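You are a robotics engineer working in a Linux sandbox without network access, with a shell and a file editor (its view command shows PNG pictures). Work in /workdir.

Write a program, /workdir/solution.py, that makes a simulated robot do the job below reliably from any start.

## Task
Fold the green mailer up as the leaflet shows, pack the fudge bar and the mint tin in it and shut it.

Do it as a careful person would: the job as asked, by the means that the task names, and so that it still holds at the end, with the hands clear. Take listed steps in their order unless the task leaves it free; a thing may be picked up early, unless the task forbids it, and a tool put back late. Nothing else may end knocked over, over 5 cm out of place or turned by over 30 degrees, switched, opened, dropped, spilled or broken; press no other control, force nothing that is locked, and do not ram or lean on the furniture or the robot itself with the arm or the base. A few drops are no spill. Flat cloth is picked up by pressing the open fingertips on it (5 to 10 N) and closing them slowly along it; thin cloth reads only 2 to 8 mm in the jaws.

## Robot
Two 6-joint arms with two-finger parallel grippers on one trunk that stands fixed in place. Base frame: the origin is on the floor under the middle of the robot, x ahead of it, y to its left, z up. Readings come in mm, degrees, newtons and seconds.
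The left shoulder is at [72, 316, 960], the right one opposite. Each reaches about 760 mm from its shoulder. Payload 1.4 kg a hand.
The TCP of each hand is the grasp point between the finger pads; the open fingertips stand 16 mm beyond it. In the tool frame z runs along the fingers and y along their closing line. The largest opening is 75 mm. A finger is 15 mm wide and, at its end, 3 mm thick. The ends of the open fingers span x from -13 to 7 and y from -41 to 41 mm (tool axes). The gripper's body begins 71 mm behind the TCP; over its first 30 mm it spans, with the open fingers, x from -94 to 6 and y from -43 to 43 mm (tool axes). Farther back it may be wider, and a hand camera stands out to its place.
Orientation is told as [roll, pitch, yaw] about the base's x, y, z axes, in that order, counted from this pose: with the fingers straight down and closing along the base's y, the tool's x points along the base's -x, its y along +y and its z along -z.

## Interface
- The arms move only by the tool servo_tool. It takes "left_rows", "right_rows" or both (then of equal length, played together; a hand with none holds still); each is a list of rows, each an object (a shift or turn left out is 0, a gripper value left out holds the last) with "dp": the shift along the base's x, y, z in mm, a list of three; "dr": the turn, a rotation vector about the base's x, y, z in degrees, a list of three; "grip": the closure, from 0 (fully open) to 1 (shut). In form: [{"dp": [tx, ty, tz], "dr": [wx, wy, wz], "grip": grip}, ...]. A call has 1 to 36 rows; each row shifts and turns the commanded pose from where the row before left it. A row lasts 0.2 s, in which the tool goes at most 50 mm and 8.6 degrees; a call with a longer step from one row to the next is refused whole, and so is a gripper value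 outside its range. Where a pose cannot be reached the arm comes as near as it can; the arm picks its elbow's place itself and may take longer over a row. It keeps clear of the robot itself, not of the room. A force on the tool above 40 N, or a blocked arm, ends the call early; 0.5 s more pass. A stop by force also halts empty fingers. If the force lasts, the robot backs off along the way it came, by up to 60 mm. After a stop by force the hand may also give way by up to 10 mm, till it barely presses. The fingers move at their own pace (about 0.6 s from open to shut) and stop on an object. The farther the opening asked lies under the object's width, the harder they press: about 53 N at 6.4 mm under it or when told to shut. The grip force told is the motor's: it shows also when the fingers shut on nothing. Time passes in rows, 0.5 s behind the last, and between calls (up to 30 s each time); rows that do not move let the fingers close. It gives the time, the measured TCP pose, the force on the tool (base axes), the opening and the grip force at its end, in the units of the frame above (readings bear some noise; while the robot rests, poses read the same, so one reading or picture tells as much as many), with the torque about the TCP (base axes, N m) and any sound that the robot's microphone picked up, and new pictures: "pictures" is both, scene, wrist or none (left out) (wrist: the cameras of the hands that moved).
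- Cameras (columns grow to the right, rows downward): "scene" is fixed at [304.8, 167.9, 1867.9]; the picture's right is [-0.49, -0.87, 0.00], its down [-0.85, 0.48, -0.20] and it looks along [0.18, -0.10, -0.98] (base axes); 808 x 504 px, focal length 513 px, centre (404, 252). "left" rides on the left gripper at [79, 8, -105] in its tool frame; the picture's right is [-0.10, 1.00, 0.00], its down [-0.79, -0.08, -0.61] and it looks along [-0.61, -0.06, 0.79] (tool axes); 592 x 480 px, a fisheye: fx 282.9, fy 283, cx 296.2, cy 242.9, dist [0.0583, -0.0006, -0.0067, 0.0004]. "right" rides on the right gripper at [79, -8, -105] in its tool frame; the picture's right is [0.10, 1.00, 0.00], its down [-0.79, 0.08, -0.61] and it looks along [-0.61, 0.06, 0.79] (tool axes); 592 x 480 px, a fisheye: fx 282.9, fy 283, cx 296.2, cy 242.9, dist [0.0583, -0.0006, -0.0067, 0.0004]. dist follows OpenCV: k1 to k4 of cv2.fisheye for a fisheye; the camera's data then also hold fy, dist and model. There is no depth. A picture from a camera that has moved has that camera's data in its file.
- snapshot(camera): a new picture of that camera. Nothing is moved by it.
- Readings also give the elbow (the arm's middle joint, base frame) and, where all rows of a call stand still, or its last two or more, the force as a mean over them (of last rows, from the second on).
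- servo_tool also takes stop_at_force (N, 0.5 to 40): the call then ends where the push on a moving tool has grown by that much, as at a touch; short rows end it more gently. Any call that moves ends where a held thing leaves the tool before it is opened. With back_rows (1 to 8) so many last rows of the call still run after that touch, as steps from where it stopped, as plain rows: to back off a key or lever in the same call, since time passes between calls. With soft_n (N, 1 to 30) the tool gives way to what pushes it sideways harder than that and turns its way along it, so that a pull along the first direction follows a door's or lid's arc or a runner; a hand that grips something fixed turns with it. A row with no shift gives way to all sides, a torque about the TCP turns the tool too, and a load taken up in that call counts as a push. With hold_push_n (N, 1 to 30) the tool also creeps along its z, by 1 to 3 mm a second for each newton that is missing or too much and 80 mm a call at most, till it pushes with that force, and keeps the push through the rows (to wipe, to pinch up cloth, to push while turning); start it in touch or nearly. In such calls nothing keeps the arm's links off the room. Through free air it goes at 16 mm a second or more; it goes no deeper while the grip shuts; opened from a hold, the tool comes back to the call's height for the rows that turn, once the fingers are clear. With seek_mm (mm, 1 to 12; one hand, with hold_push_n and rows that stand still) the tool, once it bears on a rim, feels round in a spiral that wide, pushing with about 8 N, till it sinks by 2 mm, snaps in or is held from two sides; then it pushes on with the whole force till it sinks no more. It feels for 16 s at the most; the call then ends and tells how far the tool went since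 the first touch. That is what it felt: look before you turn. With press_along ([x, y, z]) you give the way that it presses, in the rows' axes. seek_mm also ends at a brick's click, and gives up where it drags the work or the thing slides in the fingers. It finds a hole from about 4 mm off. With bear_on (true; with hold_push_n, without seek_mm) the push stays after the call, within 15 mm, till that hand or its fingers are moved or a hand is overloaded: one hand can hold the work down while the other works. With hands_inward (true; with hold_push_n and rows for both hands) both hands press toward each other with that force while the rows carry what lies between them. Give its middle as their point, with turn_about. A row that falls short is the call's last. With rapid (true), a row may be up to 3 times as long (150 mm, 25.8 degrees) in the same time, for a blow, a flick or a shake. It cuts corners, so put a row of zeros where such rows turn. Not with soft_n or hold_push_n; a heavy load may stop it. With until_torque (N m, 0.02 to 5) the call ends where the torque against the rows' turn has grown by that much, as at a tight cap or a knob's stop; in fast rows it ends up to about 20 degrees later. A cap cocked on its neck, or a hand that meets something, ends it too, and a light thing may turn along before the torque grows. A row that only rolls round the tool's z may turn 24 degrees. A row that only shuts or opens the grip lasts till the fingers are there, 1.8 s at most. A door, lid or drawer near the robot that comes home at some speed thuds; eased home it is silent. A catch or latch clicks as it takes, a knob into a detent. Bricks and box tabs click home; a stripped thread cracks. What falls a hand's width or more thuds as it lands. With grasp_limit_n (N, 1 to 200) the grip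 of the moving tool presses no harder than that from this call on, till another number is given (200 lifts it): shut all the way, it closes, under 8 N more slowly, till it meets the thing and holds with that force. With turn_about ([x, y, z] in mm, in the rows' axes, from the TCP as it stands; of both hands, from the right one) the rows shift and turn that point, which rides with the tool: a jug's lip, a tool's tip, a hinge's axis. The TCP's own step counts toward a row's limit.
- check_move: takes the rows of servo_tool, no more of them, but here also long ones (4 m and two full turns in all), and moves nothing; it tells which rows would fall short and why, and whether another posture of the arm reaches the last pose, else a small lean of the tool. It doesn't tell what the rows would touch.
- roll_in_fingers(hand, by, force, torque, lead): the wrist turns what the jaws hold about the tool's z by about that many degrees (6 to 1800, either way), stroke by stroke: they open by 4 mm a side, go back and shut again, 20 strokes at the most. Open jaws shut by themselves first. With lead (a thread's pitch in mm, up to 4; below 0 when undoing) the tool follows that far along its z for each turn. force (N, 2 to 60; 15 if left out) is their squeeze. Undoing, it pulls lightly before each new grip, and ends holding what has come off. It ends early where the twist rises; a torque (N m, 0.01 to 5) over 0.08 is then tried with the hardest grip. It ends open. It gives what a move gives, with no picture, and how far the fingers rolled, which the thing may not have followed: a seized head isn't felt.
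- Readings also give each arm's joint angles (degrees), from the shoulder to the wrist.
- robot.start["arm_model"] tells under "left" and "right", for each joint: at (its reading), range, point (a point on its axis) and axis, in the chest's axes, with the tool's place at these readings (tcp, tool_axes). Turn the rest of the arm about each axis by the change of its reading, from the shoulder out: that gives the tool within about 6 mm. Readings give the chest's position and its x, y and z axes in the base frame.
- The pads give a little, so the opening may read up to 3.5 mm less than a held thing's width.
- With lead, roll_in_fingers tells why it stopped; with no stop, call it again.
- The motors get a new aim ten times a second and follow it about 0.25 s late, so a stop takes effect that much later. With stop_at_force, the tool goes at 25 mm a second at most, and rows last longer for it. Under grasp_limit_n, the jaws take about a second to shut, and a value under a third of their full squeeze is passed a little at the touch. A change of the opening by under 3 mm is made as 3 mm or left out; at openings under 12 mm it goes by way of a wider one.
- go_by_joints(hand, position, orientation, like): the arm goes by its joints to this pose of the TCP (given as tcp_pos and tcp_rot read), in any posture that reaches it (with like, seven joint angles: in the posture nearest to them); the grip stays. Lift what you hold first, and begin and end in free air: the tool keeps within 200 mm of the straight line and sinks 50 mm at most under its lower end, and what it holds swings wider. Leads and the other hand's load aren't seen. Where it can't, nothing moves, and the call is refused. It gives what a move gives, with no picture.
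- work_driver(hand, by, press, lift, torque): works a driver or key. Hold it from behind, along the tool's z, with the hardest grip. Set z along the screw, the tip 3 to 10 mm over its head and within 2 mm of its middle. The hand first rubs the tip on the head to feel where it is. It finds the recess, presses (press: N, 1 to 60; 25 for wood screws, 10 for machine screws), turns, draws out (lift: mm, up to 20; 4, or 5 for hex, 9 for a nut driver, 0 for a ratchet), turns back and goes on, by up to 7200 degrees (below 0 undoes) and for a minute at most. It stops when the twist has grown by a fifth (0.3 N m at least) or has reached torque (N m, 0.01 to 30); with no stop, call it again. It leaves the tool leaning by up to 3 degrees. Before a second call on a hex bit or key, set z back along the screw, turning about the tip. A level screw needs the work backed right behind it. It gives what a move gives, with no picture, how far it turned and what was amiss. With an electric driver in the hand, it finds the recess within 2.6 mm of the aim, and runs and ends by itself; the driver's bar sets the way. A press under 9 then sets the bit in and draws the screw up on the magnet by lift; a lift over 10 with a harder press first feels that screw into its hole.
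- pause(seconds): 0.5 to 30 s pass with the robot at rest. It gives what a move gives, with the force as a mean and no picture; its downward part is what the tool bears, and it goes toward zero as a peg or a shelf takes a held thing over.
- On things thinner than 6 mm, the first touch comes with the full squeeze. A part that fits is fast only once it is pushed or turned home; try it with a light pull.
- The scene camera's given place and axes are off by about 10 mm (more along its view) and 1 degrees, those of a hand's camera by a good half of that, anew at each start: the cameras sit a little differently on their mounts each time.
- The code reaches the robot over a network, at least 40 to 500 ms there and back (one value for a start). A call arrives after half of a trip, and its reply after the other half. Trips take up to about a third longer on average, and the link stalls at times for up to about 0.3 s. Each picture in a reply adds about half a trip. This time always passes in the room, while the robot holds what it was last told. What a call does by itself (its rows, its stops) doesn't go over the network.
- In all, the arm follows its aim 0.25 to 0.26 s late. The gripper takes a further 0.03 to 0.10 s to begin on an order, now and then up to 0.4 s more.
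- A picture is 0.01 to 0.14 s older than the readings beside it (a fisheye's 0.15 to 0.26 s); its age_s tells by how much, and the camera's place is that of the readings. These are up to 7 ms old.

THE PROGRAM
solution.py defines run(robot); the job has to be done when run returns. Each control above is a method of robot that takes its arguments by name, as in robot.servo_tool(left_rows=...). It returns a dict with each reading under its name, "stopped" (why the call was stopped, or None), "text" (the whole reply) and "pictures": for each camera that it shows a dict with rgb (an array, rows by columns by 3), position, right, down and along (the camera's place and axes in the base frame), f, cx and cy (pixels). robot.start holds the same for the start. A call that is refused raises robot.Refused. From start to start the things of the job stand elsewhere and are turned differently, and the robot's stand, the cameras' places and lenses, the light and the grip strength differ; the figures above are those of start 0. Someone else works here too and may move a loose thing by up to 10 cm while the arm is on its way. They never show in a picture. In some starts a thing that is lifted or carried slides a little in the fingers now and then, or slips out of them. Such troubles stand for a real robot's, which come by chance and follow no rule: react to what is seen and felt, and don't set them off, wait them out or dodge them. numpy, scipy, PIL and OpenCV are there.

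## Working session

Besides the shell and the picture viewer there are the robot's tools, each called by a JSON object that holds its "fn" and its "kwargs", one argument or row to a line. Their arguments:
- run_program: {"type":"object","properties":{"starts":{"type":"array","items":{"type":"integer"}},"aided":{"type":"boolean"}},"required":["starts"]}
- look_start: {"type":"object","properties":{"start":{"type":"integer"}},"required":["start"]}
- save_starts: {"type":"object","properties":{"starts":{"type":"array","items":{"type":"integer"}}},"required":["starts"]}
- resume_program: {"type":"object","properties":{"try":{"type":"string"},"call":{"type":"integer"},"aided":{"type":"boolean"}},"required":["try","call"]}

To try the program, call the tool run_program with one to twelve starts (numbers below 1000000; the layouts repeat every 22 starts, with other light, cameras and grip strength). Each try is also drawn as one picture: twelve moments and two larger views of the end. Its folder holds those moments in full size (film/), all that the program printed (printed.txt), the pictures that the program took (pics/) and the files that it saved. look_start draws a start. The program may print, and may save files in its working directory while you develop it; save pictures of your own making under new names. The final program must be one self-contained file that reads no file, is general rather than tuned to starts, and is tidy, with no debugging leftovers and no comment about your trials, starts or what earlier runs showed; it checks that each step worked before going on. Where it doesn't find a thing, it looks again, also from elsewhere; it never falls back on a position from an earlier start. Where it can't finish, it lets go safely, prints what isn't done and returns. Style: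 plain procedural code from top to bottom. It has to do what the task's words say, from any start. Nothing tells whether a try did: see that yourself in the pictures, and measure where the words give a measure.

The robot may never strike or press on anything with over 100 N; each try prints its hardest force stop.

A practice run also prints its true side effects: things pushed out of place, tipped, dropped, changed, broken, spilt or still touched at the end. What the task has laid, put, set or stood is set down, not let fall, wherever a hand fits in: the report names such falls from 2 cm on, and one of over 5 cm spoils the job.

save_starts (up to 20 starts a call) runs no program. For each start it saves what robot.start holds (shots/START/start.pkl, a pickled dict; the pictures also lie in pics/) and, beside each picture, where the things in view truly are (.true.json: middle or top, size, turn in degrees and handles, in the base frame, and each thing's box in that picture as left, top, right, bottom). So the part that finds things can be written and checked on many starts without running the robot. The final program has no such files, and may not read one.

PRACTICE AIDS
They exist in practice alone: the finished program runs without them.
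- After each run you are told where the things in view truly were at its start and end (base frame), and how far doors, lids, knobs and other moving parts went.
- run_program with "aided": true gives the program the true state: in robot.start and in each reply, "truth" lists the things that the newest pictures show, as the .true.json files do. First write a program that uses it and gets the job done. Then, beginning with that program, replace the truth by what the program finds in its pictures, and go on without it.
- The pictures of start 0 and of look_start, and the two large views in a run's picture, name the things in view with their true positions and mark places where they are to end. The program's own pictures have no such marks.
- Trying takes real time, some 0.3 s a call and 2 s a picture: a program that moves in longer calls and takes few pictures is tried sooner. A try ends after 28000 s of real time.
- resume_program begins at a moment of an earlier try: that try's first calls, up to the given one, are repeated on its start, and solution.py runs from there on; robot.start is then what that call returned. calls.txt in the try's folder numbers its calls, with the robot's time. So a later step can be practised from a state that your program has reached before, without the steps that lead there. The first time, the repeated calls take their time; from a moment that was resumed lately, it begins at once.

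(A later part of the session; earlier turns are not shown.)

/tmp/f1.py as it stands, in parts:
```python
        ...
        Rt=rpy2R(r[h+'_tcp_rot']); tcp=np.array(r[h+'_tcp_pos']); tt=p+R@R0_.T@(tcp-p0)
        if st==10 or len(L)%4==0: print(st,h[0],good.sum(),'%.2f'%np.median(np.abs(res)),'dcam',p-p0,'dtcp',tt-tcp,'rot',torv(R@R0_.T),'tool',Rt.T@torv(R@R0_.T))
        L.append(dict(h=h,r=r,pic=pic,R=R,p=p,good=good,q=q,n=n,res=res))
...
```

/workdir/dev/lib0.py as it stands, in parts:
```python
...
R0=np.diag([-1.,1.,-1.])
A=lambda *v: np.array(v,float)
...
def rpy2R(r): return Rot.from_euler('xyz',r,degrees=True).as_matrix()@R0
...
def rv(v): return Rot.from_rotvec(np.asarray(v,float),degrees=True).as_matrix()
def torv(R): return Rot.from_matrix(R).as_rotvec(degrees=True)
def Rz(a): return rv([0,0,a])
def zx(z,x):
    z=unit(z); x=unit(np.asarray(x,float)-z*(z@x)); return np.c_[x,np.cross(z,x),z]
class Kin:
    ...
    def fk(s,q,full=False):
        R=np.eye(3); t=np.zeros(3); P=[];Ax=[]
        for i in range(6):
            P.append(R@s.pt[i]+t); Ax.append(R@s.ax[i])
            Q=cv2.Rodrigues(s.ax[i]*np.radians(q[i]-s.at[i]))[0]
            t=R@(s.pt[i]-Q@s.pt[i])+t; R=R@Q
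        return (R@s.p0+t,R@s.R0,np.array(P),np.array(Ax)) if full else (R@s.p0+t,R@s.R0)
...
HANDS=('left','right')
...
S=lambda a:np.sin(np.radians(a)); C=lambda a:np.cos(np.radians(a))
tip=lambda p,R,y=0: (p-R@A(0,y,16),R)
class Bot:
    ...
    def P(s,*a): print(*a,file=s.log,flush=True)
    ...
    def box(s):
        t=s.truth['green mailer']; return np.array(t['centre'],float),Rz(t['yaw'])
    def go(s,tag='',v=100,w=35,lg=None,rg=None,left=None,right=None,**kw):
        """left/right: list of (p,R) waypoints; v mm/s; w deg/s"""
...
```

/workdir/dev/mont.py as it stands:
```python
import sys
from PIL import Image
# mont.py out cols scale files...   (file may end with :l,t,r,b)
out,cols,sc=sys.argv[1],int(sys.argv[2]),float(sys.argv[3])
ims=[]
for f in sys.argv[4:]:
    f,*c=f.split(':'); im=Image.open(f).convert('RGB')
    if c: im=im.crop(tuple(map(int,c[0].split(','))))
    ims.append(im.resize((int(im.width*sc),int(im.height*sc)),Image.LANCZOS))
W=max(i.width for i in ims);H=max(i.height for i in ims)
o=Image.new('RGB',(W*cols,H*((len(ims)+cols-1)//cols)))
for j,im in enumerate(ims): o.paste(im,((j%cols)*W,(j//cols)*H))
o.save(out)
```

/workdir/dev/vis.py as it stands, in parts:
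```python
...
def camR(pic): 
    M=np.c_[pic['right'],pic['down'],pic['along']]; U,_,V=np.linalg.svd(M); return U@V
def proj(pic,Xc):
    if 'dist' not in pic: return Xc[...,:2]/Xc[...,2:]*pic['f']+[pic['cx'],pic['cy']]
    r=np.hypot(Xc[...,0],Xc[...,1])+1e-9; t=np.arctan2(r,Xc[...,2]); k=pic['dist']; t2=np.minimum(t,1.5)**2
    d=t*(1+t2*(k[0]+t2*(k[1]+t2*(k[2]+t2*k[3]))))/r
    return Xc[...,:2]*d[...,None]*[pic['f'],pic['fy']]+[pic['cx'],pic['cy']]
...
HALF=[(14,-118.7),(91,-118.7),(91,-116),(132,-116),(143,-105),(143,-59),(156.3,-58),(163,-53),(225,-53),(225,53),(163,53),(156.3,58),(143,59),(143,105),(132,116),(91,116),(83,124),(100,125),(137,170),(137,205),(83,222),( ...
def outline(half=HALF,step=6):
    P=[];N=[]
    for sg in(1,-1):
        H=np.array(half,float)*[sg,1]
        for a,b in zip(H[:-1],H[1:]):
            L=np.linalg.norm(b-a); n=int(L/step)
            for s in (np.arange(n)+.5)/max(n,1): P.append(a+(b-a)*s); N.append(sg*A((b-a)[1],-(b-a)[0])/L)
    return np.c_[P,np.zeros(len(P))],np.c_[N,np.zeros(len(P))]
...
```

View /tmp/mos.png

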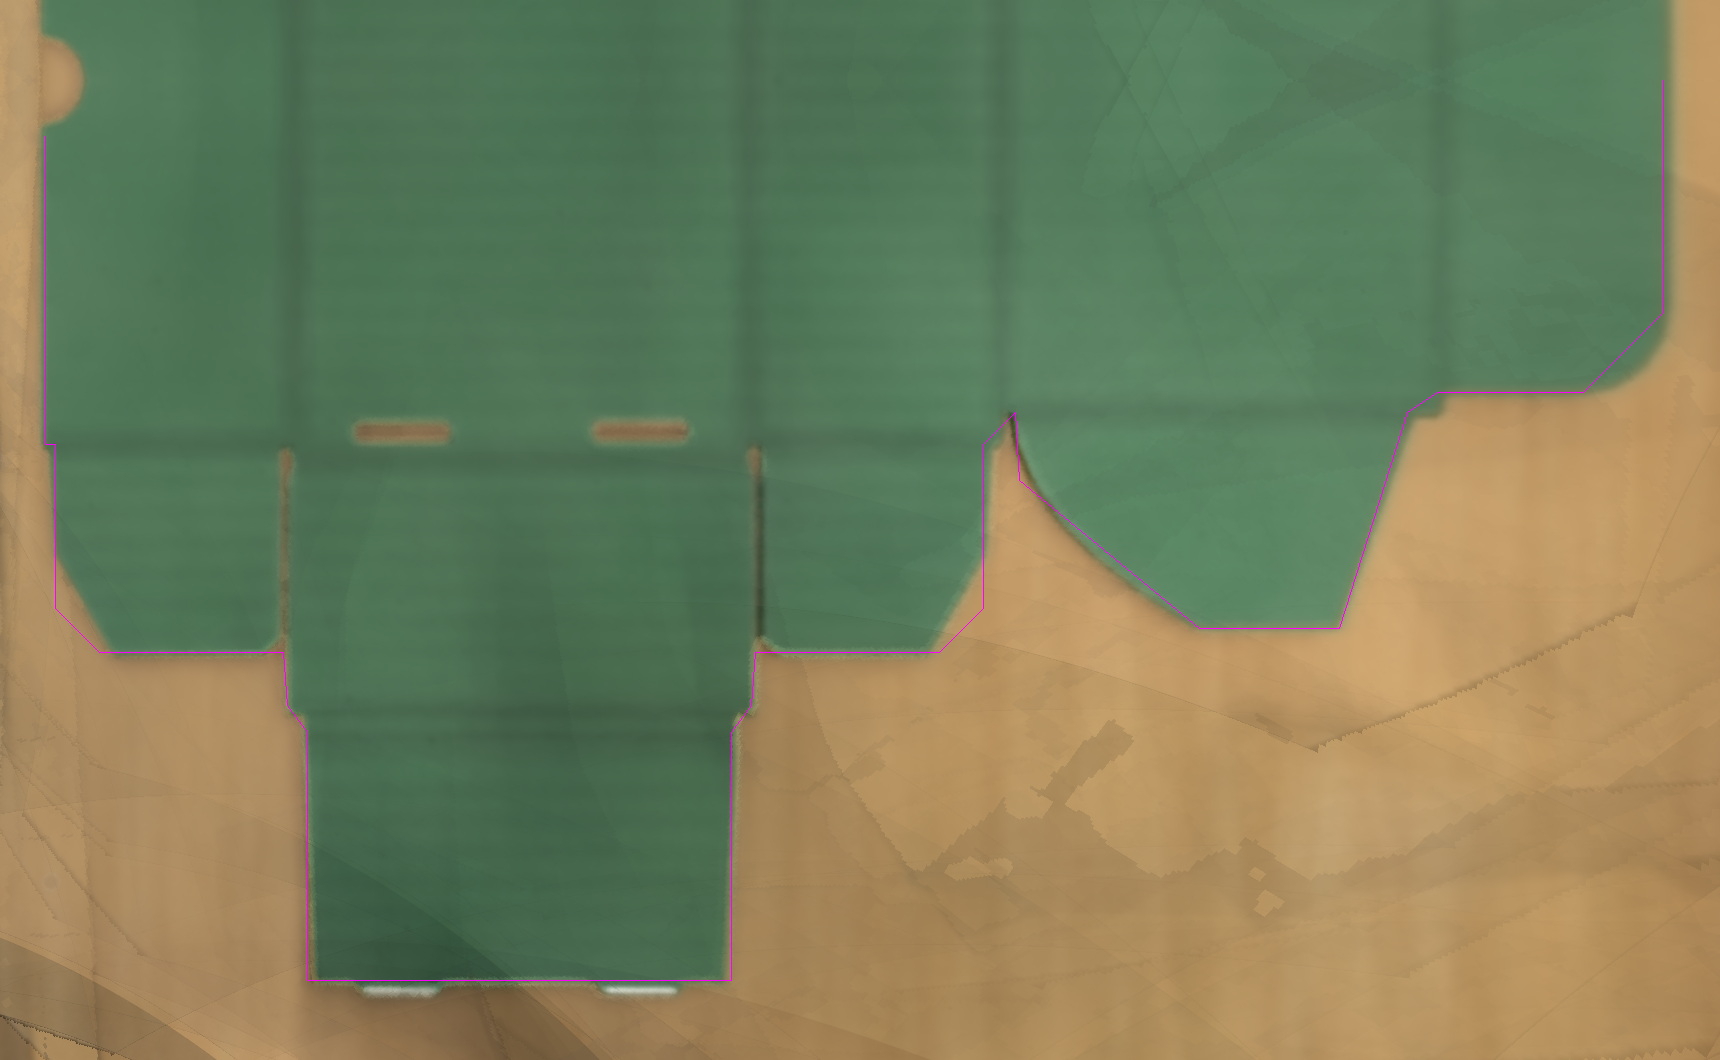

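```bash
cd /workdir; python3 - <<'E'
import re
s=open('dev/vis.py').read()
s=re.sub(r'HALF=.*\n','HALF=[(12,-119.7),(91.3,-119.7),(91.3,-116.4),(120,-116.4),(143.6,-103.5),(143.6,-65),(139,-60.5),(139,-57.8),(158,-57.8),(163,-52.6),(225,-52.6),(225,52.6),(163,52.6),(158,57.8),(139,57.8),(139,60.5),(143.6,65),(143.6,103.5),(120,116.4),(91.3,116.4),(83,123),(93,125),(100,128.5),(108,134.5),(117.5,144.5),(137,169.6),(137,204.6),(84,221.6),(84,230.8),(78.5,230.8),(78.5,266),(76.9,274),(72.3,281),(65.5,285.6),(57.5,287.3),(0,287.3)]\n',s,1)
open('dev/vis.py','w').write(s)
E
sed -i 's/if st==10 or len(L)%4==0/if 0/' /tmp/f1.py; python3 /tmp/f1.py
cat > /tmp/f2.py <<'E'
import sys; sys.path.insert(0,'/workdir/dev')
from vis import *
out=pickle.load(open('/tmp/cal.pkl','rb')); P,N=outline()
for st,(s,c,B,L) in out.items():
  X=c+P@B.T
  for h in HANDS:
    K=Kin(s,h); D=[d for d in L if d['h']==h]
    for d in D:
        d['j']=np.array(d['r'][h+'_joint angles'])[[0,1,3,4,5,6]]; d['p0'],d['R0'],PP,Ax=K.fk(d['j'],True)
        d['Rt']=rpy2R(d['r'][h+'_tcp_rot']); d['tcp']=np.array(d['r'][h+'_tcp_pos'])
        com=[(PP[1]+PP[2])/2,(PP[2]+PP[3])/2,PP[4],d['p0']+d['R0']@A(-30,0,-100)]; ms=[1.4,1.,.8,.9]; first=[1,2,3,5]
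        d['g']=np.array([sum(m*np.cross((x-PP[i])/1000,[0,0,-9.8])@Ax[i] for x,m,f in zip(com,ms,first) if f>=i) for i in range(6)])
    if st==10: print('fk-read',np.std([d['p0']-d['tcp'] for d in D],0),np.mean([d['p0']-d['tcp'] for d in D],0),'cam in tool',np.mean([(d['pic']['position']-d['tcp'])@d['Rt'] for d in D],0),np.std([(d['pic']['position']-d['tcp'])@d['Rt'] for d in D],0))
    def pose(d,x):
        p,R=K.fk(d['j']+x[:6]+x[12:18]*d['g']); dR=R@d['R0'].T
        Rc=camR(d['pic']); return dR@Rc@rv(x[9:12]), d['tcp']+(p-d['p0'])+dR@(d['pic']['position']-d['tcp']+d['Rt']@x[6:9])+x[18:21]
    for name,w in (('off+cam',[.3]*6+[.2]*3+[1.5]*3+[1e3]*6+[1e3]*3),('+sag',[.3]*6+[.2]*3+[1.5]*3+[1]*6+[1e3]*3),('+base',[.3]*6+[.2]*3+[1.5]*3+[1]*6+[.2]*3)):
        def f(x):
            r=[]
            for d in D:
                R,p=pose(d,x); r.append(((proj(d['pic'],(X[d['good']]-p)@R)-d['q'][d['good']])*d['n'][d['good']]).sum(1)*.3)
            return np.r_[np.concatenate(r),x*w]
        r=least_squares(f,np.zeros(21),loss='soft_l1',f_scale=.5); x=r.x
        E=[]
        for d in D:
            R,p=pose(d,x); Rc=camR(d['pic']); t=Rc.T@(d['tcp']-d['pic']['position']); E.append(np.r_[d['p']+d['R']@t-p-R@t,torv(d['R']@R.T)])
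        np.set_printoptions(precision=2)
        print(st,h[0],name,'px %.2f/%.2f'%(np.median(np.abs(r.fun[:-21]))/.3,np.median(np.abs(np.concatenate([d['res'] for d in D])))),'q',x[:6].round(1),'cam',x[6:12].round(1),x[12:18] if name=='+sag' else x[18:].round(1),'err',np.std(E,0).round(1))
E
python3 /tmp/f2.py
```

```text
fk-read [0.2 0.2 0.2] [ 0.2 -0.2 -0. ] cam in tool [  79.1    7.4 -104. ] [0.2 0.1 0.2]
10 l off+cam px 1.12/0.37 q [-0.2  1.4 -1.7  3.   0.9 -5.5] cam [-1.7 -5.8  3.5  0.7 -0.7 -0.1] [ 0. -0.  0.] err [1.2 2.3 0.7 0.5 0.2 0.1]
10 l +sag px 0.84/0.37 q [-0.1  2.  -2.6  3.   1.2 -5.4] cam [-1.  -6.5  2.6  0.5 -0.6 -0.1] [-0.   -0.1   0.08  0.58 -1.5  -0.22] err [1.  1.8 0.7 0.5 0.2 0.1]
10 l +base px 0.66/0.37 q [ 0.3 -0.6 -0.4  2.7  0.9 -5.1] cam [ 0.3 -6.6  0.2  0.2 -0.5 -0. ] [10.5 -3.  -3. ] err [0.6 0.9 0.6 0.2 0.1 0.1]
fk-read [0.27 0.2  0.19] [ 0.23 -0.   -0.03] cam in tool [  78.91   -8.38 -104.57] [0.18 0.23 0.31]
10 r off+cam px 0.65/0.31 q [-1.   0.2  0.1  0.9 -1.   1.1] cam [-9.5  2.   2.   0.9 -0.3 -0.2] [ 0. -0.  0.] err [0.6 1.2 0.6 0.3 0.1 0.2]
10 r +sag px 0.61/0.31 q [-1.  -0.   0.3  1.  -1.   1.1] cam [-9.3  2.1  2.4  0.9 -0.2 -0.2] [ 0.    0.02 -0.06  0.29  0.06  1.4 ] err [0.6 1.2 0.4 0.2 0.1 0.2]
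10 r +base px 0.53/0.31 q [-0.5 -1.7  1.1  1.  -1.1  1.5] cam [-9.2  2.2  1.9  0.9 -0.2 -0.2] [ 5.1 -2.  -4.6] err [0.5 0.9 0.5 0.2 0.1 0.2]
12 l off+cam px 0.66/0.31 q [-0.7 -0.5  0.8 -0.8 -1.5 -0.7] cam [-2.8 -3.1 -6.8  0.1 -0.2 -0. ] [-0.  0.  0.] err [1.  0.8 0.6 0.2 0.1 0.2]
12 l +sag px 0.61/0.31 q [-0.6 -1.4  0.9 -0.9 -1.4 -0.6] cam [-3.  -2.5 -6.1  0.1 -0.3 -0.1] [0.   0.07 0.   0.25 0.13 1.06] err [0.9 0.9 0.5 0.2 0.1 0.2]
12 l +base px 0.55/0.31 q [-0.1 -1.8  0.7 -0.5 -1.4 -0.2] cam [-3.  -2.4 -6.2  0.  -0.3 -0.1] [ 0.7  4.1 -3.6] err [0.5 0.8 0.4 0.2 0.1 0.2]
12 r off+cam px 0.75/0.32 q [-0.2 -0.3  0.7 -0.8 -0.4 -1.8] cam [ 13.3   1.9 -12.1  -0.7   0.   -0.1] [-0.  0.  0.] err [0.9 1.2 0.9 0.3 0.2 0.2]
12 r +sag px 0.63/0.32 q [-0.2 -1.5  1.5 -0.7 -0.3 -1.7] cam [ 13.2   1.4 -12.   -0.6   0.2  -0. ] [ 0.    0.09 -0.12  0.01  0.01  3.77] err [0.8 1.1 0.6 0.3 0.1 0.1]
12 r +base px 0.51/0.32 q [-0.7 -0.7  1.  -0.9 -0.3 -2.2] cam [ 12.2   1.7 -11.7  -0.5   0.1  -0.1] [-5.6  2.7  0.8] err [0.6 1.  0.5 0.2 0.1 0.1]
19 l off+cam px 1.06/0.36 q [-1.4  0.7 -0.7  3.   0.9  0. ] cam [-1.4 -3.6  0.9  0.4 -0.6 -0.1] [ 0. -0.  0.] err [0.9 2.1 1.1 0.5 0.4 0.1]
19 l +sag px 0.80/0.36 q [-1.2  1.4 -1.6  2.8  1.1  0.2] cam [-1.1 -3.7 -0.3  0.1 -0.6 -0.1] [ 0.   -0.06  0.12  0.54 -1.57  1.65] err [0.7 1.9 1.  0.4 0.3 0.1]
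19 l +base px 0.61/0.36 q [-0.2  0.3 -0.3  2.3  0.8  1.1] cam [ 1.1 -3.6 -0.9 -0.4 -0.5 -0.1] [10.7  1.7  1.4] err [0.5 0.6 1.  0.2 0.2 0.1]
19 r off+cam px 1.66/0.35 q [-1.1  0.2 -2.3  5.4  1.2 -3.3] cam [-13.8   0.2  16.3   1.   -0.6  -0.3] [0. 0. 0.] err [2.  3.6 1.8 0.7 0.5 0.2]
19 r +sag px 1.42/0.35 q [-1.1  1.8 -1.6  5.2  1.5 -3.1] cam [-11.9   1.4  13.5   0.6  -0.3  -0.5] [-0.   -0.05 -0.28  0.78 -1.67  1.23] err [1.2 3.2 1.7 0.6 0.4 0.3]
19 r +base px 0.62/0.35 q [ 0.5 -2.1  2.1  3.4  1.  -1.5] cam [-8.8  1.9  7.2  0.  -0.3 -0.6] [23.  -0.9 -4.4] err [0.6 1.  0.8 0.3 0.2 0.2]<stdin>:3: DeprecationWarning: 'count' is passed as positional argument
```

```bash
cd /workdir; cat > /tmp/f3.py <<'E'
import sys; sys.path.insert(0,'/workdir/dev')
from vis import *
out=pickle.load(open('/tmp/cal.pkl','rb')); P,N=outline()
for st,(s,c,B,L) in out.items():
  X=c+P@B.T
  for h in HANDS:
    K=Kin(s,h); D=[d for d in L if d['h']==h]
    for d in D:
        d['j']=np.array(d['r'][h+'_joint angles'])[[0,1,3,4,5,6]]; d['p0'],d['R0'],PP,Ax=K.fk(d['j'],True); d['Ax']=Ax; d['J']=np.radians(np.cross(Ax,d['p0']-PP))
        d['Rt']=rpy2R(d['r'][h+'_tcp_rot']); d['tcp']=np.array(d['r'][h+'_tcp_pos'])
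    def pose(d,x):
        dR=K.fk(d['j']+x[:6])[1]@d['R0'].T; dR=rv(x[21:24])@dR
        Rc=camR(d['pic']); return dR@Rc@rv(x[9:12]), d['tcp']+x[12:18]@d['J']+dR@(d['pic']['position']-d['tcp']+d['Rt']@x[6:9])+x[18:21]
    for name,w in (('sep',[.2]*6+[.1]*3+[1.]*3+[.2]*6+[1e3]*6),('sep+b',[.2]*6+[.1]*3+[1.]*3+[.2]*6+[.1]*3+[1e3]*3),('tcp+b',[.2]*6+[.1]*3+[1.]*3+[1e3]*6+[.1]*3+[1e3]*3),('sep+rot',[.2]*6+[.1]*3+[1.]*3+[.2]*6+[1e3]*3+[.3]*3)):
        def f(x):
            r=[]
            for d in D:
                R,p=pose(d,x); r.append(((proj(d['pic'],(X[d['good']]-p)@R)-d['q'][d['good']])*d['n'][d['good']]).sum(1)*.3)
            return np.r_[np.concatenate(r),x*w]
        r=least_squares(f,np.zeros(24),loss='soft_l1',f_scale=.5); x=r.x
        print(st,h[0],name,'px %.2f'%(np.median(np.abs(r.fun[:-24]))/.3),'q',x[:6],'qp',x[12:18],'cam',x[6:12],x[18:21] if 'b' in name else x[21:])
E
python3 /tmp/f3.py
```

```text
10 l sep px 1.13 q [ 0.5  0.8  0.8  0.8  1.  -5.1] qp [-0.3 -0.5 -0.7  1.6  0.7 -1.1] cam [ 0.4 -2.9  6.2  0.3 -0.5 -0.3] [-0. -0. -0.]
10 l sep+b px 0.69 q [ 0.2  0.8  0.8  0.8  0.8 -5.3] qp [ 0.2 -0.3  0.2  3.2  0.8  0.5] cam [ 0.2 -2.7 -1.1  0.3 -0.3 -0.1] [12.9 -4.2 -2.4]
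10 l tcp+b px 1.09 q [ 0.7  1.   1.   1.   0.8 -4.8] qp [-0. -0.  0.  0.  0. -0.] cam [ 3.9 -3.4  2.8 -0.2 -0.3 -0.1] [4.3 2.  2.4]
10 l sep+rot px 1.05 q [ 0.2  1.3  1.3  1.3  1.  -5.3] qp [-0.2 -0.1 -0.9  1.7  1.   1.7] cam [ 0.4 -1.1  4.4  0.3 -0.5 -0.3] [-0.7 -1.3 -0.1]
10 r sep px 0.58 q [-0.4  0.3  0.3  0.3 -1.   1.5] qp [-1.2  0.5 -0.4  1.6 -1.4  0.9] cam [-9.4  1.8  2.2  0.9 -0.2 -0.1] [-0. -0. -0.]
10 r sep+b px 0.55 q [-0.4  0.3  0.3  0.3 -1.   1.6] qp [-0.7  0.4  0.1  1.4 -1.3  3.2] cam [-9.4  0.6  1.2  0.9 -0.2 -0.2] [ 4.2 -1.   0.6]
10 r tcp+b px 0.92 q [-0.7  0.4  0.4  0.4 -1.2  1.4] qp [-0.  0.  0.  0. -0.  0.] cam [-9.4  3.6  4.4  0.9 -0.2 -0.4] [ 0.9 -8.3  0.9]
10 r sep+rot px 0.57 q [-0.3  0.3  0.3  0.3 -1.2  1.6] qp [-1.2  0.5 -0.4  1.5 -1.3  0.7] cam [-9.3  1.9  2.2  0.9 -0.2 -0.1] [-0.1 -0.2 -0.1]
12 l sep px 0.57 q [-0.3 -0.3 -0.3 -0.3 -1.5 -0.5] qp [-0.8 -0.1  0.2 -0.  -1.7  6.7] cam [-3.7  2.7 -7.3  0.2 -0.2 -0.2] [ 0. -0.  0.]
12 l sep+b px 0.55 q [-0.2 -0.3 -0.3 -0.3 -1.4 -0.3] qp [-0.1  0.2  0.3 -0.3 -1.5  3.9] cam [-3.4  0.6 -6.8  0.1 -0.3 -0.2] [1.  4.1 2.3]
12 l tcp+b px 0.68 q [-0.7 -0.2 -0.2 -0.2 -1.6 -0.9] qp [ 0.  0.  0. -0. -0. -0.] cam [-4.1 -2.3 -5.7  0.2 -0.4 -0.2] [-0.9  2.2  1.5]
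12 l sep+rot px 0.54 q [-0.1 -0.1 -0.1 -0.1 -2.  -0.3] qp [-0.7  0.1  0.2 -0.1 -1.5  5.7] cam [-3.3  1.8 -7.9  0.1 -0.2 -0.1] [ 0.5 -0.5  0.1]
12 r sep px 0.67 q [-0.7 -0.2 -0.2 -0.2 -0.4 -2.3] qp [-0.1 -0.4  0.9 -0.6 -0.3 -0.6] cam [ 11.8   1.3 -12.5  -0.4  -0.1  -0.1] [-0. -0. -0.]
12 r sep+b px 0.54 q [-0.7 -0.2 -0.2 -0.2 -0.4 -2.3] qp [-0.7  0.6  0.4 -1.  -0.4 -0.3] cam [ 11.6   0.7 -12.   -0.3   0.   -0.1] [-4.8  2.7  6. ]
12 r tcp+b px 0.64 q [-0.6 -0.2 -0.2 -0.2 -0.3 -2.2] qp [-0.  0.  0. -0. -0. -0.] cam [ 11.4   0.5 -12.2  -0.3   0.   -0. ] [-1.6 -1.1  0.1]
12 r sep+rot px 0.66 q [-0.5 -0.  -0.  -0.  -0.6 -2.2] qp [-0.1 -0.3  0.8 -0.6 -0.3  0.1] cam [ 12.    0.7 -12.7  -0.4  -0.1  -0.1] [ 0.  -0.4 -0.2]
19 l sep px 0.99 q [-0.4  1.   1.   1.   0.9  1. ] qp [ -1.7  -0.1  -0.3   2.2  -0.1 -10.9] cam [  0.6 -11.6   2.    0.   -0.6  -0.2] [ 0. -0.  0.]
19 l sep+b px 0.67 q [-0.3  1.   1.   1.   0.9  0.8] qp [-0.1 -0.   0.9  2.9 -0.   0.1] cam [-0.2 -4.5 -1.7 -0.  -0.4 -0.2] [15.1  1.2  1.1]
19 l tcp+b px 1.37 q [0.6 1.2 1.2 1.2 0.9 1.8] qp [-0.  0.  0.  0.  0. -0.] cam [ 4.6 -5.   2.5 -0.6 -0.3 -0.3] [ 5.6 11.3  2. ]
19 l sep+rot px 0.93 q [-0.4  1.6  1.6  1.6  0.1  0.8] qp [-1.3  0.3 -0.4  2.   0.7 -0.9] cam [ 0.8 -4.5  0.1 -0.1 -0.5 -0.2] [-0.3 -1.9  0.2]
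19 r sep px 1.43 q [ 0.1  1.3  1.3  1.3  0.9 -2.4] qp [ -1.8  -0.1  -2.1   4.8  -0.1 -10.3] cam [-10.7   5.3  18.3   0.3  -0.6  -0.3] [ 0. -0.  0.]
19 r sep+b px 0.64 q [ 0.6  1.3  1.3  1.3  1.  -1.8] qp [ 0.4 -0.4  1.4  3.8  0.3 -1.5] cam [-9.4  0.9  8.   0.1 -0.4 -0.3] [23.7 -1.1  1. ]
19 r tcp+b px 1.68 q [-0.1  1.5  1.5  1.5  0.5 -2.6] qp [ 0.  0.  0.  0.  0. -0.] cam [-7.2  1.  19.4 -0.1 -1.2 -0.6] [  7.1 -12.2  10.2]
19 r sep+rot px 1.03 q [ 0.5  1.9  1.9  1.9 -0.8 -1.3] qp [ -1.4   0.2  -1.6   3.7   0.4 -16.5] cam [-10.8  10.5  14.7   0.2  -0.5  -0.4] [-0.5 -2.8  0.2]
```

```bash
cd /workdir
cat runs/013_start19/solution.py; cat runs/013_start19/log.txt; tail -5 runs/014_start19/calls.txt | cut -c1-200; sed -n 28,36p runs/014_start19/calls.txt | cut -c1-150; cat dev/dry.py
```

```text
import sys; sys.path.insert(0,'/workdir/dev')
from lib0 import *
def run(robot):
    b=Bot(robot); c,B=b.box(); c[2]=740
    W=lambda u,v,z: c+B@A(u,v,z)
    Rl=zx([0,-.6,-1],[-1,0,0])
    b.go('pre',left=tip(W(-50,0,60),Rl),lg=1,v=200)
    b.go('down',left=[tip(W(-50,0,0),Rl),tip(W(-50,0,-22),Rl)],v=50)
    c,B=b.box(); c[2]=740
    def F(u,z,t=12,y=-37.5): return tip(W(u,0,z),B@zx([-S(t),0,-C(t)],[0,-1,0]),y)
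    b.go('pre',right=F(245,50),rg=0,v=200)
    b.go('down',right=F(240,-3),v=50)
    b.go('in',right=F(208,-3),v=40)
    b.go('up',right=[F(208,12),F(203,28,20),F(190,48,30),F(170,62,40),F(150,65,50)],v=100,pictures='wrist')
    b.go('out',right=[F(190,35,50),F(250,15,50)],v=80,pictures='both')
    b.go('away',right=F(290,100,12),left=tip(W(-50,0,60),Rl),v=150)
    c,B=b.box(); c[2]=740
    # pinch on the left side: inner finger is -y
    def G(t,z=-12,u=-156,w=75): return tip(W(u,0,z),B@zx([-S(t),0,-C(t)],[0,-1,0]),-w/2)
    b.go('pre',left=G(0,40),lg=0,v=150)
    b.go('down',left=[G(0,0),G(0,-15)],v=40,pictures='wrist')
    b.go('pinch',left=[G(0,-15)]*6,lg=1,grasp_limit_n=6,pictures='wrist'); b.P(b.r['left_width'],b.r['left_finger_force'])
    for t in (8,16,24,32):
        b.go('roll',left=G(t,-15),pictures='wrist',w=25); b.P(b.r['left_width'],b.r['left_finger_force'])
    b.go('open',left=[G(32,-15)]*4,lg=0,pictures='both')
1 pre l:350,42,815 e-1,2,1 F2,0,1 box354,-18,741,-86 
2 down l:354,35,759 e4,-5,27 F1,4,11 box356,-25,741,-86 
3 pre r:371,-236,814 e-0,-0,0 F4,-0,-0 box356,-25,741,-86 
4 down r:372,-232,763 e2,-1,2 F-0,-1,2 box356,-25,741,-86 
5 in r:369,-208,762 e1,-8,1 F-1,-2,1 box356,-25,741,-86 
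6 up r:366,-168,846 e0,-5,2 F0,-2,3 box356,-25,741,-86 riw=69 row=0 rwt=24 
7 out r:372,-262,795 e-1,1,1 F-5,3,2 box356,-25,741,-86 riw=34 row=1 rwt=9 
8 away l:351,34,811 e-2,1,-3 F1,1,-1 r:373,-282,862 e-1,-0,-2 F6,-0,-1 box356,-25,742,-86 riw=34 row=1 rwt=9 
9 pre l:341,167,796 e-1,-1,-0 F-1,-2,1 box356,-25,742,-86 riw=34 row=1 rwt=9 
10 down l:344,166,758 e1,-2,17 F-3,2,12 box356,-25,742,-86 riw=34 row=1 rwt=9 
11 pinch l:344,162,757 e1,-6,16 F-1,1,10 box356,-24,742,-86 liw=1 riw=34 row=1 rwt=9 
63.0 6.2
12 roll l:346,157,760 e3,-8,14 F-2,-0,9 box356,-19,742,-87 liw=1 riw=34 rwt=9 
43.7 0.2
13 roll l:346,153,761 e3,-9,10 F-3,1,2 box355,-13,742,-87 liw=1 riw=34 rwt=9 
22.9 0.5
14 roll l:343,159,757 e0,1,2 F-5,4,2 box353,-7,742,-87 riw=34 rwt=9 
0.0 12.2
15 roll l:344,154,760 e0,1,1 F-4,5,2 box353,-7,742,-87 riw=34 rwt=9 
0.0 11.9
16 open l:342,171,777 e-2,17,18 F1,2,5 box353,-10,742,-87 riw=34 rwt=9 
30 63.0 s servo_tool
31 66.4 s servo_tool
32 70.2 s servo_tool
33 78.5 s servo_tool
34 86.5 s servo_tool
28 60.3 s servo_tool
29 61.7 s servo_tool
30 63.0 s servo_tool
31 66.4 s servo_tool
32 70.2 s servo_tool
33 78.5 s servo_tool
34 86.5 s servo_tool
import sys,os,json; sys.path.insert(0,'/workdir/dev')
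from shape import *
import importlib.util
class Fake:
    class Refused(Exception): pass
    def __init__(s,n):
        s.start=pickle.load(open(f'/workdir/shots/{n}/start.pkl','rb')); s.start['truth']=json.load(open(f'/workdir/shots/{n}/pics/000_scene.true.json'))['things']
        s.K={h:Kin(s.start,h) for h in HANDS}; s.q={h:s.K[h].at.copy() for h in HANDS}; s.c={h:s.K[h].fk(s.q[h]) for h in HANDS}; s.w={h:75 for h in HANDS}; s.n=0
    def servo_tool(s,left_rows=None,right_rows=None,**k):
        rows={h:r for h,r in (('left',left_rows),('right',right_rows)) if r}; s.n+=1; W=[(99,''),(99,''),(99,'')]
        for i in range(len(next(iter(rows.values())))):
            for h,R in rows.items():
                s.c[h]=(s.c[h][0]+R[i].get('dp',0),rv(R[i].get('dr',[0,0,0]))@s.c[h][1]); s.w[h]=75*(1-R[i].get('grip',1-s.w[h]/75))
                s.q[h],e,l=s.K[h].ik(*s.c[h],s.q[h]); W[2]=min(W[2],(l if e<1 else -e,h+(' lim '+fm(s.q[h]) if e<1 else ' reach')))
            c=clear(s.K,s.q,s.w); W[0]=min(W[0],c[0]); W[1]=min(W[1],c[1])
        for w in W:
            if w[0]<5: print('call',s.n,'%.0f'%w[0],w[1])
        return s.reply()
    def reply(s):
        r=dict(s.start); r['text']=''
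        for h in HANDS: r[h+'_tcp_pos']=s.c[h][0]; r[h+'_tcp_rot']=R2rpy(s.c[h][1]); r[h+'_width']=s.w[h]
        return r
    def snapshot(s,camera): return s.reply()
    def pause(s,**k): return s.reply()
if __name__=='__main__':
    os.chdir('/tmp'); open('log.txt','w'); sys.path.insert(0,'/workdir'); import solution
    solution.run(Fake(int(sys.argv[1])))
```

```bash
cd /workdir; python3 dev/mont.py /tmp/m.png 2 1.4 runs/015_start10/pics/$(ls runs/015_start10/pics | grep left.png | sed -n 4p):60,170,540,480 runs/015_start10/pics/$(ls runs/015_start10/pics | grep left.png | sed -n 3p):60,170,540,480 runs/014_start19/pics/031_right.png:60,60,540,370 runs/014_start19/pics/022_right.png:60,60,540,370
```

```text
(no output)
```

View /tmp/m.png

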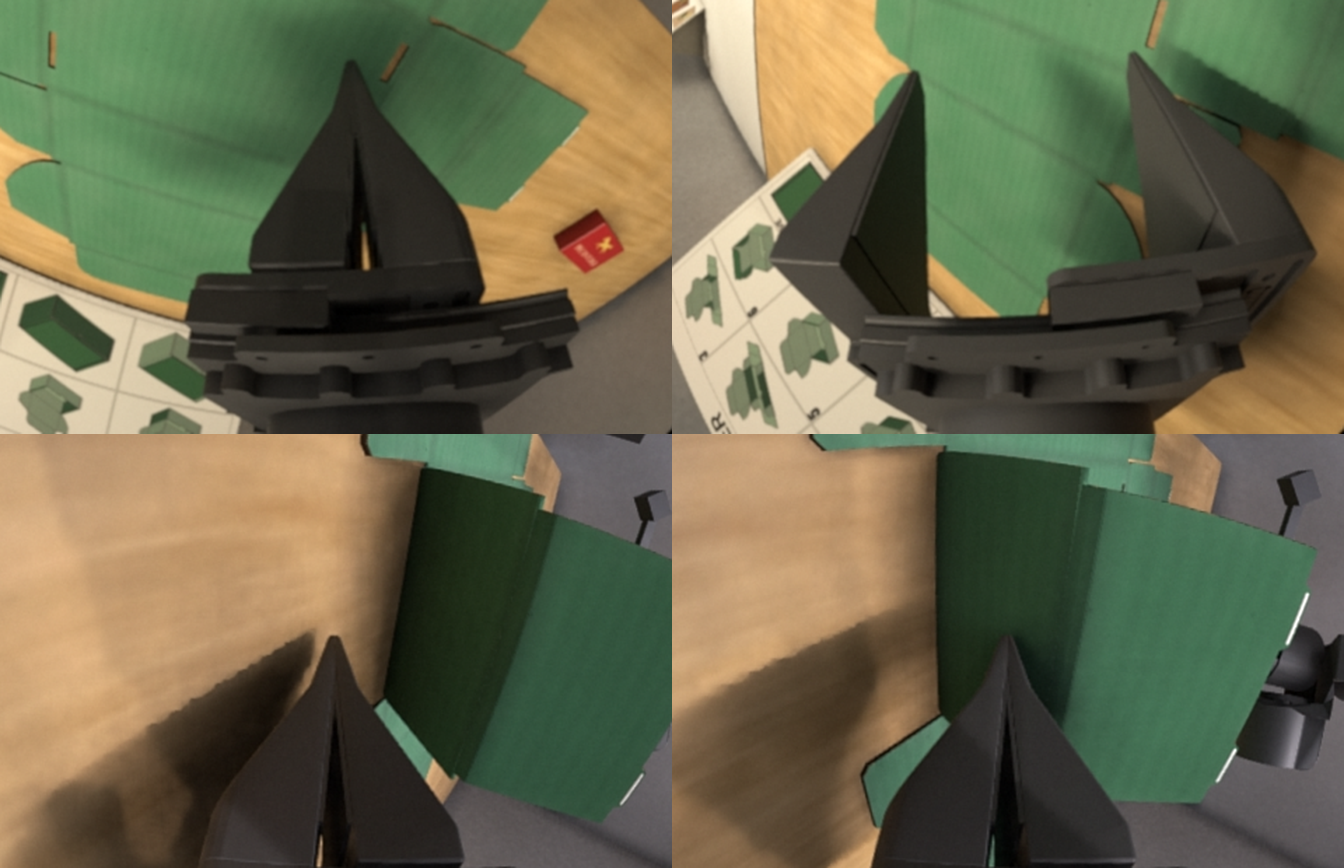

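```bash
cd /workdir; cat > solution.py <<'E'
import sys; sys.path.insert(0,'/workdir/dev')
from lib0 import *
def run(robot):
    b=Bot(robot); c,B=A(358,-23,740),Rz(-86)
    W=lambda u,v,z: c+B@A(u,v,z)
    def F(u,z,t=55,y=0): return tip(W(u,0,z),B@zx([-S(t),0,-C(t)],[0,-1,0]),y)
    b.go('a',right=[F(93+50*C(a),50*S(a)+2) for a in (30,60,90,120)],v=100)
    for a,t in ((140,40),(155,30),(170,20),(185,20),(200,20)):
        b.go('a%d'%a,right=[F(93+50*C(a),50*S(a)+2,t)]*3,v=60,pictures='both' if a==185 else None)
    b.go('back',right=[F(93+50*C(a),50*S(a),t) for a,t in ((150,30),(120,45),(90,55),(60,55))],v=100)
    b.go('wait',right=[b.cmd['right']]*5,pictures='wrist')
    b.go('over',right=[F(170,60,30),F(160,170,0),F(20,170,0),F(10,90,0)],v=150)
    for u,z in ((70,90),(120,80),(160,50),(175,20),(175,0)):
        b.go('rev',right=[F(u,z,0)]*2,v=60)
    b.go('off',right=[F(120,60,0),F(60,150,0)]+[F(60,150,0)]*4,v=100,pictures='wrist')
E
```

```text
(no output)
```

{"fn": "resume_program", "kwargs": {
  "try": "014_start19",
  "call": 32,
  "aided": true
}}

```text
start 19: the program ran to its end; ended at 104 s after 15 calls; force stops 0; side effects: favour is still touched; picture: runs/016_start19/film.png
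truly, at the start (base frame, mm): green mailer middle [354.0, -18.0, 741.0], turned -86.0 degrees; fudge bar middle [378.0, 290.0, 749.0], turned 132.0 degrees; green mailer inside top [358.0, -18.0, 743.0], turned -86.0 degrees; mint tin middle [559.0, -205.0, 749.0], turned 85.0 degrees; chocolate mousse middle [300.0, -700.0, 769.0], turned -90.0 degrees; pistachio mousse middle [300.0, -775.0, 769.0], turned -90.0 degrees; green mailer right inner wall middle [367.0, -212.0, 741.0], turned to 0.0 degrees (shut 90.0, open 0.0); red napkin middle [491.0, -800.0, 762.0], its own corners [[414.0, -822.0, 745.0], [483.0, -894.0, 741.0], [566.0, -886.0, 772.0], [409.0, -686.0, 744.0]], 18% lying open; raspberry mousse middle [300.0, -850.0, 769.0], turned -90.0 degrees; green mailer left inner wall middle [342.0, 176.0, 741.0], turned to 0.0 degrees (shut 90.0, open 0.0); green mailer right wall top middle [364.0, -178.0, 741.0], turned to 0.0 degrees (shut 90.0, open 0.0); green mailer left wall top middle [344.0, 141.0, 741.0], turned to 0.0 degrees (shut 90.0, open 0.0); green mailer right outer wall middle [362.0, -143.0, 741.0], turned to -0.0 degrees (shut 90.0, open 0.0); green mailer right front ear middle [275.0, -138.0, 741.0], turned to -0.0 degrees (shut 90.0, open 0.0); green mailer left outer wall middle [346.0, 107.0, 741.0], turned to -0.0 degrees (shut 90.0, open 0.0); green mailer left front ear middle [260.0, 91.0, 741.0], turned to -0.0 degrees (shut 90.0, open 0.0)
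truly, at the end (base frame, mm): green mailer middle [358.0, -24.0, 741.0], turned -86.0 degrees; fudge bar middle [378.0, 290.0, 749.0], turned 132.0 degrees; green mailer inside top [362.0, -23.0, 743.0], turned -86.0 degrees; mint tin middle [559.0, -205.0, 749.0], turned 85.0 degrees; green mailer left outer wall middle [349.0, 101.0, 742.0], turned to 0.0 degrees (shut 90.0, open 0.0); green mailer left back ear middle [436.0, 97.0, 742.0], turned to 0.0 degrees (shut 90.0, open 0.0); green mailer left wall top middle [346.0, 136.0, 742.0], turned to -0.0 degrees (shut 90.0, open 0.0); green mailer back wall middle [446.0, -18.0, 742.0], turned to 0.0 degrees (shut 90.0, open 0.0); green mailer left front ear middle [263.0, 85.0, 742.0], turned to 0.0 degrees (shut 90.0, open 0.0); green mailer front wall middle [270.0, -30.0, 742.0], turned to 0.0 degrees (shut 90.0, open 0.0); green mailer left inner wall middle [344.0, 170.0, 742.0], turned to -0.0 degrees (shut 90.0, open 0.0); green mailer right inner wall middle [370.0, -202.0, 790.0], turned to 23.1 degrees (shut 90.0, open 0.0); green mailer right outer wall middle [366.0, -146.0, 753.0], turned to 20.4 degrees (shut 90.0, open 0.0); green mailer right wall top middle [369.0, -179.0, 765.0], turned to 5.4 degrees (shut 90.0, open 0.0); green mailer left lid wing middle [525.0, 94.0, 742.0], turned to 0.0 degrees (shut 90.0, open 0.0); green mailer lid middle [532.0, -11.0, 742.0], turned to -0.0 degrees (shut 90.0, open 0.0)
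truly, parts that move: green mailer right inner wall turns from 90 (shut) to 0 (open) degrees: 0 at the start, 0 to 41.1 on the way, 23.1 at the end; green mailer left inner wall turns from 90 (shut) to 0 (open) degrees: 0 at the start, 0 to 0 on the way, -0 at the end; green mailer right wall top turns from 90 (shut) to 0 (open) degrees: 0 at the start, 0 to 12.5 on the way, 5.4 at the end; green mailer left wall top turns from 90 (shut) to 0 (open) degrees: 0 at the start, 0 to 0 on the way, -0 at the end; green mailer right outer wall turns from 90 (shut) to 0 (open) degrees: -0 at the start, -0 to 142.1 on the way, 20.4 at the end; green mailer right front ear turns from 90 (shut) to 0 (open) degrees: -0 at the start, -0 to -0 on the way, 0 at the end; green mailer left outer wall turns from 90 (shut) to 0 (open) degrees: -0 at the start, -0 to -0 on the way, 0 at the end; green mailer left front ear turns from 90 (shut) to 0 (open) degrees: -0 at the start, -0 to -0 on the way, 0 at the end
```

```bash
cd /workdir; cat runs/016*/log.txt
```

```text
1 a r:366,-109,792 e2,-5,-3 F2,-0,2 box358,-23,741,-86 riw=33 row=117 rwt=9 
2 a140 r:365,-90,787 e2,-2,0 F0,-2,0 box358,-23,741,-86 riw=33 row=138 rwt=9 
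3 a155 r:365,-84,786 e3,-5,9 F1,-5,7 box358,-23,741,-86 riw=33 row=141 rwt=9 
4 a170 r:365,-79,785 e3,-7,19 F-1,-5,10 box358,-23,741,-86 riw=33 row=141 rwt=9 
5 a185 r:365,-78,783 e4,-7,30 F-3,-8,17 box358,-23,741,-86 riw=33 row=142 rwt=9 
6 a200 r:365,-79,781 e4,-4,41 F-3,-9,23 box358,-23,741,-86 riw=33 row=142 rwt=9 
7 back r:366,-156,792 e-1,-2,-1 F-3,1,-0 box358,-23,741,-86 riw=33 row=84 rwt=9 
8 wait r:367,-156,792 e-1,-2,-1 F-1,1,0 box358,-23,741,-86 riw=33 row=84 rwt=9 
9 over r:358,-35,848 e-0,-2,2 F-3,-3,1 box358,-24,741,-86 riw=33 row=84 rwt=9 
10 rev r:361,-94,843 e-2,-1,-3 F6,4,-0 box358,-24,741,-86 riw=32 row=70 rwt=9 
11 rev r:365,-143,832 e-2,-0,-4 F-1,0,0 box358,-24,741,-86 riw=27 row=52 rwt=7 
12 rev r:370,-183,807 e1,-0,1 F0,0,2 box358,-24,741,-86 riw=26 row=25 rwt=6 
13 rev r:371,-198,778 e1,0,2 F0,0,2 box358,-24,741,-86 riw=25 row=4 rwt=6 
14 rev r:371,-198,760 e1,-1,4 F-0,-0,4 box358,-24,741,-86 riw=9 
15 off r:361,-86,904 e-1,-3,-2 F-1,-1,-0 box358,-24,741,-86 riw=23 row=20 rwt=5 
```

```bash
cd /workdir
cat > solution.py <<'E'
import sys; sys.path.insert(0,'/workdir/dev')
from lib0 import *
def run(robot):
    b=Bot(robot); c,B=b.box(); c[2]=740
    b.go('pre',right=tip(c+A(0,0,50),R0),left=(A(250,480,950),R0),rg=0,v=200)
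    b.go('down',right=[tip(c+A(0,0,5),R0),tip(c+A(0,0,-4),R0)],v=50)
    c=c+A(-20,-60,0)
    b.go('drag',right=tip(c+A(0,0,-4),R0),v=50)
    b.go('rot',right=tip(c+A(0,0,-4),Rz(30)@R0),w=20)
    b.go('rot',right=tip(c+A(0,0,-4),Rz(0)@R0),w=20)
    b.go('up',right=tip(c+A(0,0,60),R0),v=100)
    c,B=b.box(); c[2]=740
    Rl=zx([0,-.3,-1],[-1,0,0]); Rr=zx([0,.3,-1],[-1,0,0])
    def two(a,z,r=105): return dict(left=tip(c+A(-r*S(a),r*C(a),z),Rl),right=tip(c+A(r*S(a),-r*C(a),z),Rr))
    b.go('pre',right=two(15,50)['right'],lg=1,rg=1,v=150)
    b.go('pre',**two(15,50),lg=1,rg=1,v=150)
    b.go('down',**two(15,-5),v=50)
    for a in (5,-5,-15,-25,-35): b.go('rot',**two(a,-5),v=50)
    b.go('up',**two(-35,50),v=100)
    c,B=b.box(); c[2]=740
    b.go('pre',**two(-15,50,170),v=150)
    b.go('down',**two(-15,-5,170),v=50)
    for a in (-5,5,15): b.go('rot',**two(a,-5,170),v=50)
    b.go('up',**two(15,50,170),v=100,pictures='scene')
E
```

```text
(no output)
```

{"fn": "run_program", "kwargs": {
  "starts": [12],
  "aided": true
}}

```text
start 12: the program crashed; ended at 2 s after 1 calls; force stops 0; side effects: none; picture: runs/017_start12/film.png
truly, at the start (base frame, mm): green mailer middle [454.0, 126.0, 741.0], turned -92.0 degrees; fudge bar middle [542.0, 503.0, 749.0], turned -158.0 degrees; green mailer inside top [458.0, 126.0, 743.0], turned -92.0 degrees; mint tin middle [392.0, -195.0, 749.0], turned -7.0 degrees; green mailer right front ear middle [365.0, 14.0, 741.0], turned to -0.0 degrees (shut 90.0, open 0.0); green mailer left front ear middle [371.0, 243.0, 741.0], turned to -0.0 degrees (shut 90.0, open 0.0); green mailer right wall top middle [450.0, -34.0, 741.0], turned to 0.0 degrees (shut 90.0, open 0.0); green mailer front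 wall middle [367.0, 129.0, 741.0], turned to 0.0 degrees (shut 90.0, open 0.0); green mailer right outer wall middle [451.0, 1.0, 741.0], turned to -0.0 degrees (shut 90.0, open 0.0); green mailer right inner wall middle [449.0, -68.0, 741.0], turned to 0.0 degrees (shut 90.0, open 0.0); green mailer left outer wall middle [458.0, 251.0, 741.0], turned to -0.0 degrees (shut 90.0, open 0.0); green mailer left wall top middle [459.0, 286.0, 741.0], turned to 0.0 degrees (shut 90.0, open 0.0); green mailer left inner wall middle [460.0, 320.0, 741.0], turned to 0.0 degrees (shut 90.0, open 0.0); green mailer right back ear middle [538.0, 9.0, 741.0], turned to 0.0 degrees (shut 90.0, open 0.0); green mailer left back ear middle [544.0, 239.0, 741.0], turned to 0.0 degrees (shut 90.0, open 0.0); green mailer back wall middle [543.0, 124.0, 741.0], turned to -0.0 degrees (shut 90.0, open 0.0)
truly, at the end (base frame, mm): green mailer middle [454.0, 126.0, 741.0], turned -92.0 degrees; fudge bar middle [542.0, 503.0, 749.0], turned -158.0 degrees; green mailer inside top [458.0, 126.0, 743.0], turned -92.0 degrees; mint tin middle [392.0, -195.0, 749.0], turned -7.0 degrees; green mailer right front ear middle [365.0, 14.0, 741.0], turned to -0.0 degrees (shut 90.0, open 0.0); green mailer front wall middle [367.0, 129.0, 741.0], turned to 0.0 degrees (shut 90.0, open 0.0); green mailer right outer wall middle [451.0, 1.0, 741.0], turned to -0.0 degrees (shut 90.0, open 0.0); green mailer right wall top middle [450.0, -34.0, 741.0], turned to 0.0 degrees (shut 90.0, open 0.0); green mailer right inner wall middle [449.0, -68.0, 741.0], turned to 0.0 degrees (shut 90.0, open 0.0); green mailer right back ear middle [538.0, 9.0, 741.0], turned to 0.0 degrees (shut 90.0,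 open 0.0); green mailer back wall middle [543.0, 124.0, 741.0], turned to -0.0 degrees (shut 90.0, open 0.0); green mailer left front ear middle [371.0, 243.0, 741.0], turned to -0.0 degrees (shut 90.0, open 0.0); green mailer left outer wall middle [458.0, 251.0, 741.0], turned to -0.0 degrees (shut 90.0, open 0.0); green mailer left wall top middle [459.0, 286.0, 741.0], turned to 0.0 degrees (shut 90.0, open 0.0); green mailer left back ear middle [544.0, 239.0, 741.0], turned to 0.0 degrees (shut 90.0, open 0.0); green mailer right lid wing middle [626.0, 16.0, 741.0], turned to 0.0 degrees (shut 90.0, open 0.0)
truly, parts that move: green mailer right front ear turns from 90 (shut) to 0 (open) degrees: -0 at the start, -0 to -0 on the way, -0 at the end; green mailer left front ear turns from 90 (shut) to 0 (open) degrees: -0 at the start, -0 to -0 on the way, -0 at the end; green mailer right wall top turns from 90 (shut) to 0 (open) degrees: 0 at the start, 0 to 0 on the way, 0 at the end; green mailer front wall turns from 90 (shut) to 0 (open) degrees: 0 at the start, 0 to 0 on the way, 0 at the end; green mailer right outer wall turns from 90 (shut) to 0 (open) degrees: -0 at the start, -0 to -0 on the way, -0 at the end; green mailer right inner wall turns from 90 (shut) to 0 (open) degrees: 0 at the start, 0 to 0 on the way, 0 at the end; green mailer left outer wall turns from 90 (shut) to 0 (open) degrees: -0 at the start, -0 to -0 on the way, -0 at the end; green mailer left wall top turns from 90 (shut) to 0 (open) degrees: 0 at the start, 0 to 0 on the way, 0 at the end
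Traceback (most recent call last):
  File "solution.py", line 5, in run
    b.go('pre',right=tip(c+A(0,0,50),R0),left=(A(250,480,950),R0),rg=0,v=200)
    ~~~~^^^^^^^^^^^^^^^^^^^^^^^^^^^^^^^^^^^^^^^^^^^^^^^^^^^^^^^^^^^^^^^^^^^^^
  File "/workdir/dev/lib0.py", line 87, in go
    if 'out of reach' in r['text'] and s.strict: raise Oor()
                                                 ^^^^^^^^^^^
lib0.Oor
```

```bash
cd /workdir; cat runs/017*/log.txt
```

```text
1 pre l:266,415,961 e16,-65,11 F3,2,1 r:380,64,860 e-74,-62,54 F-5,-4,-0 box454,126,741,-92  right OOR: row 5 (row 5: joint 4 at its end (1 is at the shoulder); short by 31.0 mm and 0.0 degrees)
```

```bash
cd /workdir; sed -i 's/c=c+A(-20,-60,0)/c=c+A(0,-30,0)/; s/two(15,50)/two(20,50)/g; s/two(15,-5)/two(20,-5)/; s/for a in (5,-5,-15,-25,-35)/for a in (10,0,-10,-20)/; s/two(-35,50)/two(-20,50)/' solution.py; python3 dev/dry.py 10
```

```text
(no output)
```

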